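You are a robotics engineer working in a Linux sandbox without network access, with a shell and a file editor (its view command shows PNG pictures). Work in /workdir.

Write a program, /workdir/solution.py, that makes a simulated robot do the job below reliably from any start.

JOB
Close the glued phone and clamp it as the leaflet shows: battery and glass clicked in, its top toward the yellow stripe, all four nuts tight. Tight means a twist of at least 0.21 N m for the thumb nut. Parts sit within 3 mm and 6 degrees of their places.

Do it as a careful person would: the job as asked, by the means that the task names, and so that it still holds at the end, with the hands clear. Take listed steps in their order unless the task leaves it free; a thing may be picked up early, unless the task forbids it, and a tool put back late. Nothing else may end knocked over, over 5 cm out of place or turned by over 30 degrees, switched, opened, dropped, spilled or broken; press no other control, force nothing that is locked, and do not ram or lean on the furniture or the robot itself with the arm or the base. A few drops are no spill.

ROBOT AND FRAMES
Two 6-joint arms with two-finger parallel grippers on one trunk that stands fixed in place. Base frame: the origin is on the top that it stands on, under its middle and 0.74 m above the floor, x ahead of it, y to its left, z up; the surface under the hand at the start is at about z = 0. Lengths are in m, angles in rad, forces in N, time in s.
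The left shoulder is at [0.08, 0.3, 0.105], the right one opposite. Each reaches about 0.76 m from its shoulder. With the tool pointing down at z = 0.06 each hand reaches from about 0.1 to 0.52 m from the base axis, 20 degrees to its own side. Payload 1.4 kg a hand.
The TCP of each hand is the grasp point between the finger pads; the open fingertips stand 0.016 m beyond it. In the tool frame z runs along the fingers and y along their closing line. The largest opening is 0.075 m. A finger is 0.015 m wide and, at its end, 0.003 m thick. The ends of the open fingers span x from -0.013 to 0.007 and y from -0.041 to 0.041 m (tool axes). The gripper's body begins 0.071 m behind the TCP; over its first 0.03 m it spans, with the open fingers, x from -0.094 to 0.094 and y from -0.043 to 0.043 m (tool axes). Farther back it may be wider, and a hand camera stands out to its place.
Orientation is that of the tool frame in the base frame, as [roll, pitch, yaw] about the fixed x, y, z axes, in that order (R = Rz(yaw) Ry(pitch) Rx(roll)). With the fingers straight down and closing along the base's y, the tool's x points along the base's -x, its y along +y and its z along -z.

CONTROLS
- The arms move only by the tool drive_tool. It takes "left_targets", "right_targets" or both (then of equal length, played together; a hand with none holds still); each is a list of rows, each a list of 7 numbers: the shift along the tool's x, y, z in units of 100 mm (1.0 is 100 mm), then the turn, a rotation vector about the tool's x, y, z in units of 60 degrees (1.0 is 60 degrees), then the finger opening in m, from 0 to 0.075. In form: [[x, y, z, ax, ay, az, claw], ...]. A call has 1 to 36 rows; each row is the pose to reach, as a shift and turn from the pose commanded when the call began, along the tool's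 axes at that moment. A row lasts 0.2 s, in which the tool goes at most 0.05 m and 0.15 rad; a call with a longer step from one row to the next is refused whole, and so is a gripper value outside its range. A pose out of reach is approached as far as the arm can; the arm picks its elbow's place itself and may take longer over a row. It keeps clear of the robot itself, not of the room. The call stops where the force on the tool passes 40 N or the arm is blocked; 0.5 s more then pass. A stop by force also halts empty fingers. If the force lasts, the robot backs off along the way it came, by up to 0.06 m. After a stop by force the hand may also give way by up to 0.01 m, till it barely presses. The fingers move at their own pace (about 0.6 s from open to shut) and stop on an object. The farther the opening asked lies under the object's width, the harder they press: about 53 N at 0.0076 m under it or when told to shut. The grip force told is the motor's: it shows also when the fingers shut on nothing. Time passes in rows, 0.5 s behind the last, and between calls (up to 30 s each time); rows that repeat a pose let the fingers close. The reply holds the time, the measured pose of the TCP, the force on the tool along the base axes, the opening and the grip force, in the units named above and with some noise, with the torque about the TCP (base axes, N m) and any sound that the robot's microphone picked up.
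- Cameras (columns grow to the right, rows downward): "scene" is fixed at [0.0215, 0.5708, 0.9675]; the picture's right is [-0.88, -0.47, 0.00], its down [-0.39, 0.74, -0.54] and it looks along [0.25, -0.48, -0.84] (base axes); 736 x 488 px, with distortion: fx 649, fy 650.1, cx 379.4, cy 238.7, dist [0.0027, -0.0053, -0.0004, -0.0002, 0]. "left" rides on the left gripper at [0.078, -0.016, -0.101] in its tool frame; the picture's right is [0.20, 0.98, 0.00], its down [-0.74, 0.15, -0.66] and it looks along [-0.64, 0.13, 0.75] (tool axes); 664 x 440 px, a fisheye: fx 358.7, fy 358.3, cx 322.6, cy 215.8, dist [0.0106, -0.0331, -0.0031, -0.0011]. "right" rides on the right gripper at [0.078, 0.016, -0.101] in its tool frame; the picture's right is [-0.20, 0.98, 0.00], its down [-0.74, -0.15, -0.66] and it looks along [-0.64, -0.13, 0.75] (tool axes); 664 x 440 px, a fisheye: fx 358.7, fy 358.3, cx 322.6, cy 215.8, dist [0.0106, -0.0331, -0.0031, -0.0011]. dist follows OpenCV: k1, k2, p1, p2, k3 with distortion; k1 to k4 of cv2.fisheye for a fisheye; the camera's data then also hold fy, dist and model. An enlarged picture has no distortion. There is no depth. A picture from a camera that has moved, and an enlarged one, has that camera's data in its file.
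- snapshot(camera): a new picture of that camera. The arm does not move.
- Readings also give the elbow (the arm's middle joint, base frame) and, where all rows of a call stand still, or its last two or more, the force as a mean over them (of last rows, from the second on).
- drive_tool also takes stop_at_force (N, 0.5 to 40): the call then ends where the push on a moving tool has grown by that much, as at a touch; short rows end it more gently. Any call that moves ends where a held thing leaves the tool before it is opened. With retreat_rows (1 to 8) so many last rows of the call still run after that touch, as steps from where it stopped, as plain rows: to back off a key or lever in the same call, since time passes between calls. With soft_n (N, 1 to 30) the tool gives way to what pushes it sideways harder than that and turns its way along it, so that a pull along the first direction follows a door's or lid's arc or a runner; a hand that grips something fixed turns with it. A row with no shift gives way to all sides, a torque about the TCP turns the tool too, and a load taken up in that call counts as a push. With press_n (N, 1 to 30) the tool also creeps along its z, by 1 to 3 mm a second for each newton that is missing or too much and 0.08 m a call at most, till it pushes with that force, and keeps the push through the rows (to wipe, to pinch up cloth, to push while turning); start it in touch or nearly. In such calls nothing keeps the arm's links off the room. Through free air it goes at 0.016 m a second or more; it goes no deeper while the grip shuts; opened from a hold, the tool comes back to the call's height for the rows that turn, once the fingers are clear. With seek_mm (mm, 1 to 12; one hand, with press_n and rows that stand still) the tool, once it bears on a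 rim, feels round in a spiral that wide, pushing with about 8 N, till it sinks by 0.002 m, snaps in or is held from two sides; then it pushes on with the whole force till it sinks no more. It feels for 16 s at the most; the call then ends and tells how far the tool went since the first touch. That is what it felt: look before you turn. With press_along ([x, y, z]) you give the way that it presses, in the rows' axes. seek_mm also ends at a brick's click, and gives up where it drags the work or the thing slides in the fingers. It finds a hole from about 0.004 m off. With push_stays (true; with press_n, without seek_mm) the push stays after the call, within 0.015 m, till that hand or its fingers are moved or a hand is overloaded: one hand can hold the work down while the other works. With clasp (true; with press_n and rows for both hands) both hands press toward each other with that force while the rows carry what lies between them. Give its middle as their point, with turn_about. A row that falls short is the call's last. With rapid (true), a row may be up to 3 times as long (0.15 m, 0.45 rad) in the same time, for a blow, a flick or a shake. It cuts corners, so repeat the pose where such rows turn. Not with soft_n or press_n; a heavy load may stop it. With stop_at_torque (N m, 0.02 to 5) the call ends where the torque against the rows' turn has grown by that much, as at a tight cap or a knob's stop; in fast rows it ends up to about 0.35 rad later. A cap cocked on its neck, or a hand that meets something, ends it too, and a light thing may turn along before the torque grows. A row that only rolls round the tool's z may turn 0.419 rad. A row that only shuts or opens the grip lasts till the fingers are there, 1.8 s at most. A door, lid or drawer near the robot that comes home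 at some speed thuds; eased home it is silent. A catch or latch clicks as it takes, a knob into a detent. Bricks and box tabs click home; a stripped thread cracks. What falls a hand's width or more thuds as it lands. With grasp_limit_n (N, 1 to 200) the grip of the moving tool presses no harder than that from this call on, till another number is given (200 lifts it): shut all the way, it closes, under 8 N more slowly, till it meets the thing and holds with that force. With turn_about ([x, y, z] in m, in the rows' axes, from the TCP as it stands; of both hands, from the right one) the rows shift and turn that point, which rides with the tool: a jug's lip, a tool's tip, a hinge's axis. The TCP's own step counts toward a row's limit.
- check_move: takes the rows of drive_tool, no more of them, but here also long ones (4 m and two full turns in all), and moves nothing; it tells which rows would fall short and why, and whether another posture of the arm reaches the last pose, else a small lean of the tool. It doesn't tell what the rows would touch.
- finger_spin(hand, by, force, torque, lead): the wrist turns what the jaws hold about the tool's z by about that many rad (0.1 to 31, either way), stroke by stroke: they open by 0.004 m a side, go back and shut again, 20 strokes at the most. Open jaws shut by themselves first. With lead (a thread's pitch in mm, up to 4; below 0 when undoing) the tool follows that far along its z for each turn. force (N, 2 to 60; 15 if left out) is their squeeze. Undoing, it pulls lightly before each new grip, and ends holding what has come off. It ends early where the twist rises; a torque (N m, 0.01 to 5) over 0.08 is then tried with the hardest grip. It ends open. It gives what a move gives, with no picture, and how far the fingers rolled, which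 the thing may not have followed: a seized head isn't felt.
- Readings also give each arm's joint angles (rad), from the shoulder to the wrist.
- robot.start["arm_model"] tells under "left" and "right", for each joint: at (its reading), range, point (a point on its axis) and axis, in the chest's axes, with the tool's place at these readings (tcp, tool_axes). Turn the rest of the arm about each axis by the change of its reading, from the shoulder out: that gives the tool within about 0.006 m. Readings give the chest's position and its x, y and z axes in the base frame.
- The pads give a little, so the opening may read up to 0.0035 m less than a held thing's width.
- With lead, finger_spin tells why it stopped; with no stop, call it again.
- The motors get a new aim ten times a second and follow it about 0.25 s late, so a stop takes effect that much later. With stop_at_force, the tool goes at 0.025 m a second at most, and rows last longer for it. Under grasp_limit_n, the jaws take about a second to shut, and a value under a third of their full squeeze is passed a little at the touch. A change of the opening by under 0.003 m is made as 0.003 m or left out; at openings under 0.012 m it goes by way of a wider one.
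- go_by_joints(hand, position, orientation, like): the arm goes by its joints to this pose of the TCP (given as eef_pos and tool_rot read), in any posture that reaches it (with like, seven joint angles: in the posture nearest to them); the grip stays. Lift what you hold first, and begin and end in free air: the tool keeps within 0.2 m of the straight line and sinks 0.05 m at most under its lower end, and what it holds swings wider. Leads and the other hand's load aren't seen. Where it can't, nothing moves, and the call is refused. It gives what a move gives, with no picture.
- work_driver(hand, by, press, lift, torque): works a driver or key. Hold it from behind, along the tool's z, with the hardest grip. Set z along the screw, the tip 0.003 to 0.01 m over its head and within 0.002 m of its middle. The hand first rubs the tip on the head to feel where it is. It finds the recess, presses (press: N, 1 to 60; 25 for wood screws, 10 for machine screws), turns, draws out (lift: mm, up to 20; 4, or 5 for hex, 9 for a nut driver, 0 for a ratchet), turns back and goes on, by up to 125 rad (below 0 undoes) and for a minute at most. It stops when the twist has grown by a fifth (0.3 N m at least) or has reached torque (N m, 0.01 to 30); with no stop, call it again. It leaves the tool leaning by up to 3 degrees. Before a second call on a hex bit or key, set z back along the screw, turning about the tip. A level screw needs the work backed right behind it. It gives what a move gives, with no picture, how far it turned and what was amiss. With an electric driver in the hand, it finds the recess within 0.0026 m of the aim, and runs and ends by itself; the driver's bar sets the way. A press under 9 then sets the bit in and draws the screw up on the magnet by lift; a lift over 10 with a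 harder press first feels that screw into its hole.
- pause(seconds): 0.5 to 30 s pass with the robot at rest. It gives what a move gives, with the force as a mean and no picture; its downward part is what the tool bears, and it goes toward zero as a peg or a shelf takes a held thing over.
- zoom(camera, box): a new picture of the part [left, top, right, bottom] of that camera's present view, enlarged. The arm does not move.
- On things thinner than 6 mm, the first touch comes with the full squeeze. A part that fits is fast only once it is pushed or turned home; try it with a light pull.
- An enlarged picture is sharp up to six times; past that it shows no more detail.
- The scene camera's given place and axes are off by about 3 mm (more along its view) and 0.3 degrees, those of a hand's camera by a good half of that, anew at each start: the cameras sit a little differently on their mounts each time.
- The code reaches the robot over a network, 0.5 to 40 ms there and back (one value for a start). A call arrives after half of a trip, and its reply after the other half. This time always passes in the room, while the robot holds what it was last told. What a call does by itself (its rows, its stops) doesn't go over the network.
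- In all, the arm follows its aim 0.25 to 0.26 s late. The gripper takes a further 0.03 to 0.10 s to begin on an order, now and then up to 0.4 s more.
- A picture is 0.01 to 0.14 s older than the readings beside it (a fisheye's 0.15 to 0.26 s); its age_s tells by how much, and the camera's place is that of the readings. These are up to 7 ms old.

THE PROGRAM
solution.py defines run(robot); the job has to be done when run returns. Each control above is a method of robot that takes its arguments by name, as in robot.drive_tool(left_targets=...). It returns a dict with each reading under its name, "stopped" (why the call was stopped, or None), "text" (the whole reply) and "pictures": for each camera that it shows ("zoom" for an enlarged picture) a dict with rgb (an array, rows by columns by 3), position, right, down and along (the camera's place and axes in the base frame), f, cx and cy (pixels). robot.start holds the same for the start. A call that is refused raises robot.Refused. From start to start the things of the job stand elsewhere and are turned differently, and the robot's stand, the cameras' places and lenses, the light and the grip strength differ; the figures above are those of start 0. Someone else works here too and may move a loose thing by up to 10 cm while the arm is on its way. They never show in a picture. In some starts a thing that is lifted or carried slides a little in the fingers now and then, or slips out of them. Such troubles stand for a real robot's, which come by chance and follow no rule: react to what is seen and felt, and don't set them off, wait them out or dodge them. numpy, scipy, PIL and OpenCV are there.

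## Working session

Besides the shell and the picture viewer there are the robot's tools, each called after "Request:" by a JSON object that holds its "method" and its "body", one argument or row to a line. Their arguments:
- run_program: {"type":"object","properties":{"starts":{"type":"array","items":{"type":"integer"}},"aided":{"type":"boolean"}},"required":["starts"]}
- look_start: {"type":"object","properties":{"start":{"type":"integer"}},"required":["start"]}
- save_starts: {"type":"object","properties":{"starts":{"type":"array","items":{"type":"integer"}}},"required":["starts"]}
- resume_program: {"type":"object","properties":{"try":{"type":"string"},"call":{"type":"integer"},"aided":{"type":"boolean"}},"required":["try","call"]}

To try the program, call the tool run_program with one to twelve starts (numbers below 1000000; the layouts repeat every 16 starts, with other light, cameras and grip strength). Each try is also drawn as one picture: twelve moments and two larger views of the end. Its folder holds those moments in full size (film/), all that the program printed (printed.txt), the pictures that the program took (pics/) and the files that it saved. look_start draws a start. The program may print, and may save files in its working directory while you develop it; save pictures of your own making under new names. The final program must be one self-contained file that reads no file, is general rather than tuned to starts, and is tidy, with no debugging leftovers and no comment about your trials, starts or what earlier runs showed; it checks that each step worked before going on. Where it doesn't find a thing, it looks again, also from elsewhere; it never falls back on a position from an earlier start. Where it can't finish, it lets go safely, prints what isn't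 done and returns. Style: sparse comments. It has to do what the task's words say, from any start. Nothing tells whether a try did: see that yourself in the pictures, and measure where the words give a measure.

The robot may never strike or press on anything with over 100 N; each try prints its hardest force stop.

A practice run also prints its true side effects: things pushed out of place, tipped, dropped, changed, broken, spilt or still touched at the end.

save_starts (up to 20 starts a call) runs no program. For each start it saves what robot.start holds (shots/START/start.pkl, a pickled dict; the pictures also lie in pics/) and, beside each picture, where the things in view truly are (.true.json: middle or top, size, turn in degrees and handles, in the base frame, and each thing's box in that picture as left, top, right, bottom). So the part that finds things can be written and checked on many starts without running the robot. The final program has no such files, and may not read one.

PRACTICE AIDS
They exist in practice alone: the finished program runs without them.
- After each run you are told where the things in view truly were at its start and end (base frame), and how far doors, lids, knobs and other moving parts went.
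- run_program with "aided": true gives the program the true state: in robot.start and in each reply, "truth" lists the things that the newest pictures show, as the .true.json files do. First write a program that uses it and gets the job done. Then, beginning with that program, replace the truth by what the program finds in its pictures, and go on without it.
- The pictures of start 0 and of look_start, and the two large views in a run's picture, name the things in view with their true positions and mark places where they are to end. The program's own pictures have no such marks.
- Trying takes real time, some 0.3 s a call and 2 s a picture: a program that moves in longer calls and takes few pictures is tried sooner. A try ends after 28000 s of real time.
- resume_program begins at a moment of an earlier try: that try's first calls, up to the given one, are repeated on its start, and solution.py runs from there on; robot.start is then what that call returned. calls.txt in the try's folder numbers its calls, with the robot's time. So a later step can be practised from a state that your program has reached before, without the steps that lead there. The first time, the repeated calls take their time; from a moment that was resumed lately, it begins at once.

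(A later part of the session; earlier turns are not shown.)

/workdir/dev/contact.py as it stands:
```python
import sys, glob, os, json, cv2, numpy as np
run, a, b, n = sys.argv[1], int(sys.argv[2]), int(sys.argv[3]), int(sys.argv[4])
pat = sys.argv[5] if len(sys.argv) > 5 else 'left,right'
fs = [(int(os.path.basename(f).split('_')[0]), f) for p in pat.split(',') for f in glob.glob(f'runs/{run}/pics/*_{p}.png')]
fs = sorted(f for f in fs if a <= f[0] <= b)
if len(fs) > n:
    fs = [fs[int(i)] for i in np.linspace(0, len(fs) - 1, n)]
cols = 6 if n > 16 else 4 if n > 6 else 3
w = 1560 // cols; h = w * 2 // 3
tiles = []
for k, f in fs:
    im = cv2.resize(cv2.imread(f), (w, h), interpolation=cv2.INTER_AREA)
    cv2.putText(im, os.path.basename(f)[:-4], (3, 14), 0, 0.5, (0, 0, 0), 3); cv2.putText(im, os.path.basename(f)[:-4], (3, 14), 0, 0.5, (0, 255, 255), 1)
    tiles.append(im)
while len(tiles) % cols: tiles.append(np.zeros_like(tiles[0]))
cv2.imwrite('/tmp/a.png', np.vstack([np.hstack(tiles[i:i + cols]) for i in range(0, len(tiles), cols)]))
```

View /tmp/a.png

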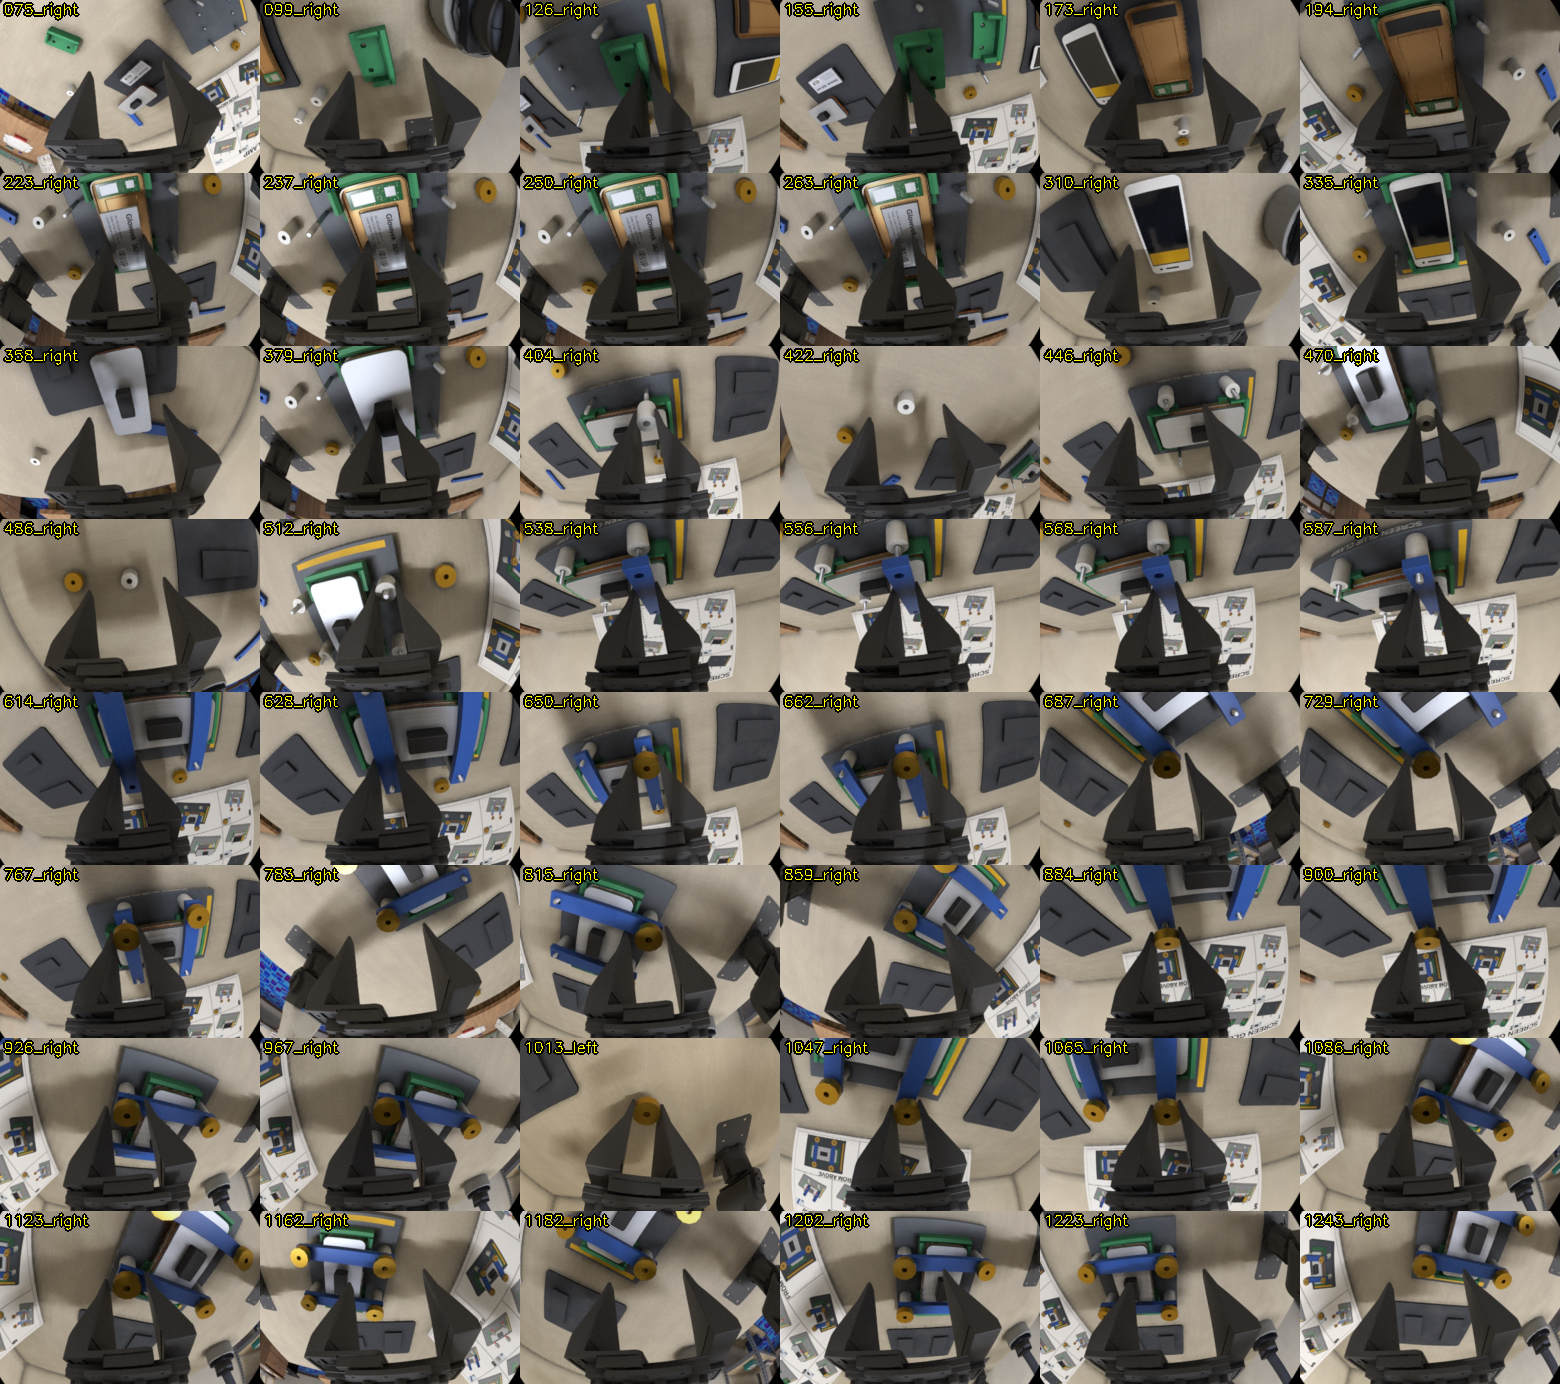

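View /tmp/ends.png

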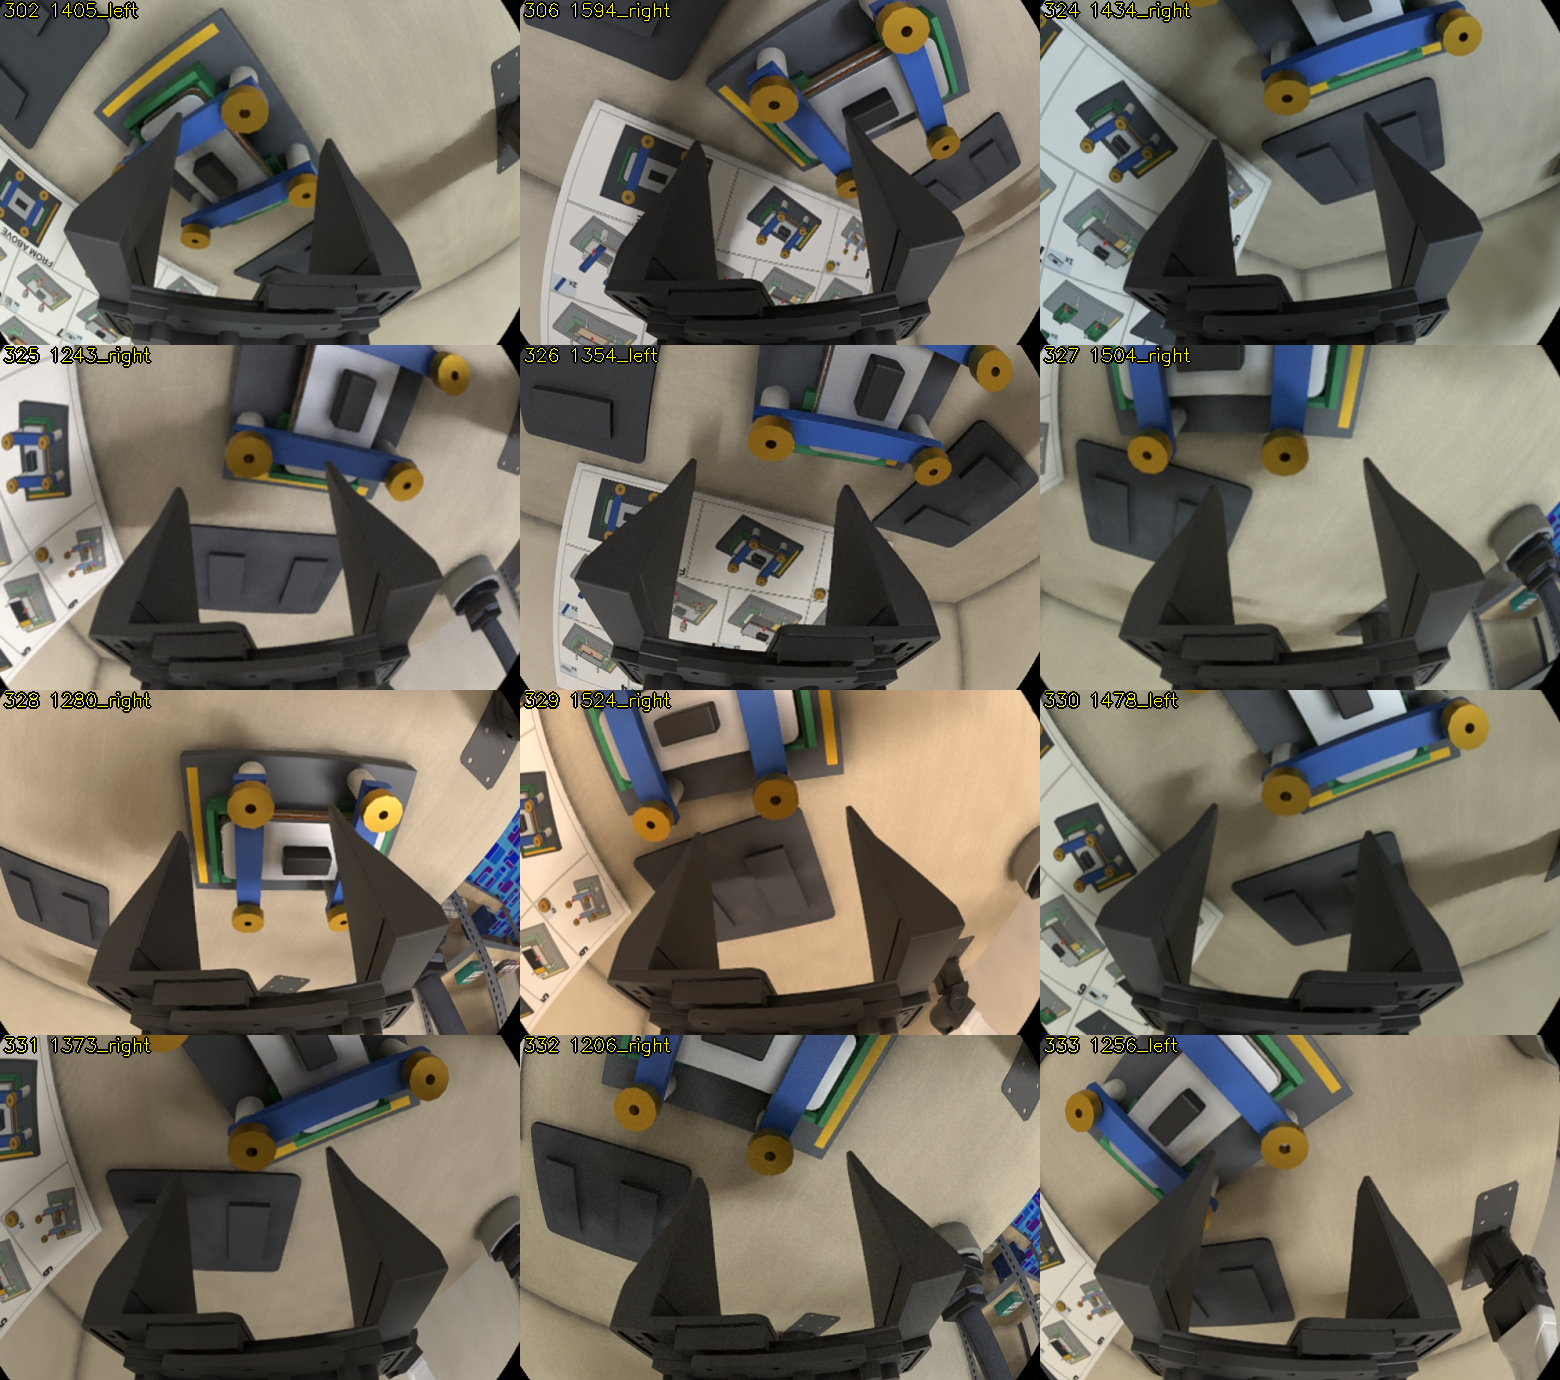

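```bash
cd /workdir; python3 dev/contact.py 040_start325 995 1050 16; sed -n 945,985p runs/040_start325/calls.txt | tr '\n' ';'; echo; sed -n 195,235p runs/040_start325/calls.txt | tr '\n' ';'; echo; grep -n "def press\|def click\|stop_at_force" solution.py; grep -c "#" solution.py; grep -n "open(\|pickle\|truth\|imwrite\|import " solution.py
```

```text
945 1119.8 s zoom;946 1121.4 s drive_tool;947 1121.4 s zoom;948 1122.6 s drive_tool;949 1124.1 s drive_tool;950 1125.8 s drive_tool;951 1125.9 s check_move;952 1129.4 s drive_tool;953 1130.5 s pause;954 1130.5 s snapshot;955 1132.6 s drive_tool;956 1134.0 s drive_tool;957 1135.1 s drive_tool;958 1136.2 s drive_tool;959 1137.6 s drive_tool;960 1138.4 s drive_tool;961 1139.4 s pause;962 1140.7 s drive_tool;963 1142.1 s drive_tool;964 1143.6 s drive_tool;965 1143.7 s check_move;966 1147.3 s drive_tool;967 1150.6 s drive_tool;968 1150.7 s check_move;969 1156.0 s drive_tool;970 1157.0 s pause;971 1157.0 s snapshot;972 1157.1 s zoom;973 1158.5 s drive_tool;974 1158.5 s zoom;975 1159.7 s drive_tool;976 1161.2 s drive_tool;977 1161.2 s zoom;978 1162.4 s drive_tool;979 1164.0 s drive_tool;980 1165.7 s drive_tool;981 1165.7 s check_move;982 1169.9 s drive_tool;983 1170.9 s pause;984 1170.9 s snapshot;985 1171.0 s zoom;
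195 197.3 s snapshot;196 197.3 s zoom;197 200.5 s drive_tool;198 200.5 s snapshot;199 200.6 s zoom;200 202.0 s drive_tool;201 203.2 s drive_tool;202 204.3 s drive_tool;203 204.3 s snapshot;204 204.4 s zoom;205 205.7 s drive_tool;206 205.7 s snapshot;207 205.8 s zoom;208 207.1 s drive_tool;209 207.1 s snapshot;210 207.2 s zoom;211 208.6 s drive_tool;212 209.8 s drive_tool;213 209.8 s snapshot;214 209.8 s zoom;215 211.2 s drive_tool;216 211.2 s snapshot;217 211.2 s zoom;218 212.6 s drive_tool;219 212.6 s snapshot;220 212.6 s zoom;221 212.8 s snapshot;222 212.9 s zoom;223 214.4 s drive_tool;224 215.9 s drive_tool;225 217.5 s drive_tool;226 217.5 s snapshot;227 217.5 s zoom;228 218.0 s check_move;229 219.8 s drive_tool;230 220.8 s pause;231 220.8 s snapshot;232 222.9 s drive_tool;233 222.9 s snapshot;234 224.7 s drive_tool;235 226.2 s drive_tool;
2053:    def press(self, slot, x):
2083:    def click_in(self, slot):
27
1:from collections import Counter, namedtuple
2:from functools import lru_cache
4:import cv2
5:import numpy as np
6:from scipy.spatial import ConvexHull
7:from scipy.spatial.transform import Rotation
```

View /tmp/a.png

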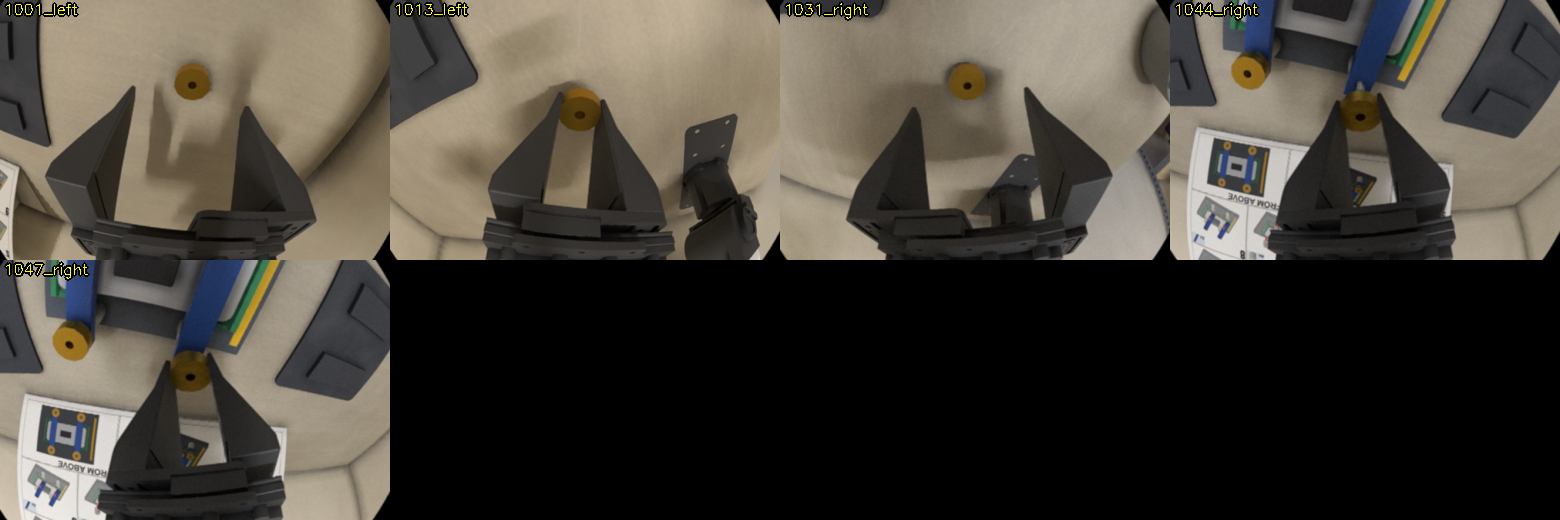

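```bash
cd /workdir; grep -n "pause\|\.rest(\|def rest\|def set_down\|def put_down\|def lay\|def hand_over\|def relay\|def recover\|def touch\|def lower" solution.py
```

```text
846:    def pause(self):
847:        self.call("pause", seconds=0.5)
1134:    def resting(self, part):
1425:                self.wire.pause()
1450:        self.wire.pause()
1718:            self.wire.pause()
1785:    def put_down(self, part, takes, gives=None, avoid=None, tipped=np.eye(4)):
1914:    def set_down(self, arm, T):
2236:    def recover(self):
2238:        self.wire.pause()
```

```bash
cd /workdir; awk '/def (set_down|put_down|lay_down|lower|recover|hand_over|relay|pass_on|let_go|attempt|step)\(/{p=1;n=0} p{print NR": "$0; n++; if(n>1 && $0 ~ /^$/) p=0}' solution.py | head -150
```

```text
59: def step(v):
60:     return pose(rotmat(v[3:]), v[:3])
61: 
990:     def attempt(self, way, jaws=None, rest=2, **options):
991:         if np.isnan(way).any():
992:             raise Trouble("out of reach")
993:         aims = self.aims(way)
994:         return self.send(aims + aims[-1:] * rest, jaws, **options)
995: 
1601:         def attempt(T, tries=3 if len(poses) < 4 else 1):
1602:             part.put(T, np.maximum(sigma, ANYWHERE))
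1603:             self.belief.pin(eye, part, 6)
1604:             return self.match(eye, [picture], part, tries=tries)
1605: 
1785:     def put_down(self, part, takes, gives=None, avoid=None, tipped=np.eye(4)):
1786:         """The easiest move to a free pose on the table from which one of the grips in gives can take the part on."""
1787:         def costs(options, room, terrain):
1788:             keys = [k for arm in self.arms for k in sorted((k for k in options if k[0] is arm), key=lambda k: options[k][0])[:6]]
1789:             return keys, np.array([options[arm, grip][0] + strain(arm, poses @ grip.pose, 20 * MM, grip.width + room, terrain)
1790:                                    for arm, grip in keys])
1791: 
1904:     def let_go(self, arm):
1905:         arm.held = None
1906:         arm.set_jaws(min(arm.opening + 1.5 * MM + LOOSE_ROOM, WIDE_OPEN))
1907:         self.withdraw(arm)
1908: 
1914:     def set_down(self, arm, T):
1915:         """Lowers the held part till the table stops it."""
1916:         part = arm.held
1917:         self.travel(arm, raised(T, 30 * MM) @ inv(arm.grip), then=raised(T, -8 * MM) @ inv(arm.grip))
1918:         self.review(arm, self.wire.picture(arm.name))
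1919:         for lift in (8, 2, -1, -4, -7, -10, -14):
1920:             goal = raised(T, lift * MM) @ inv(arm.grip)
1921:             arm.glide(goal, 4 * MM)
1922:             if lift < 0 and arm.miss(goal, arm.grip[:3, 3])[2] < -3 * MM:
1923:                 break
1924:         here = arm.pose @ arm.grip
1925:         part.put(flat(*here[:2, 3], 0, yaw_of(here)), ON_TABLE)
1926:         part.moves += 1
1927:         self.let_go(arm)
1928:         if not self.look(arm, part, tries=10):
1929:             self.forget(part)
1930: 
2236:     def recover(self):
2237:         """Gets the hands free after a step went wrong, and notes a part that has slipped out."""
2238:         self.wire.pause()
2239:         move = self.move
2240:         if move and move.arm.held and move.arm.opening < move.grip.width - 5 * MM:
2241:             move.part.pose, move.arm.held = move.arm.pose @ move.arm.grip, None
2242:             self.dropped.add(move.part.kind.upright)
2243:             if move.slot and norm((move.part.pose - self.above(move.slot, 0))[:2, 3]) < 8 * MM:
2244:                 self.assign(move.part, move.slot, move.way_out, NUT_RESTS * (move.slot.kind is NUT))
2245:             else:
2246:                 self.forget(move.part)
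2247:         for arm in self.arms:
2248:             if arm.held:
2249:                 arm.glide(raised(arm.pose, max(0.09 - arm.pose[2, 3], 0)), 5 * MM)
2250:             elif arm.busy and arm.pose[2, 3] < 0.1:
2251:                 self.let_go(arm)
2252: 
```

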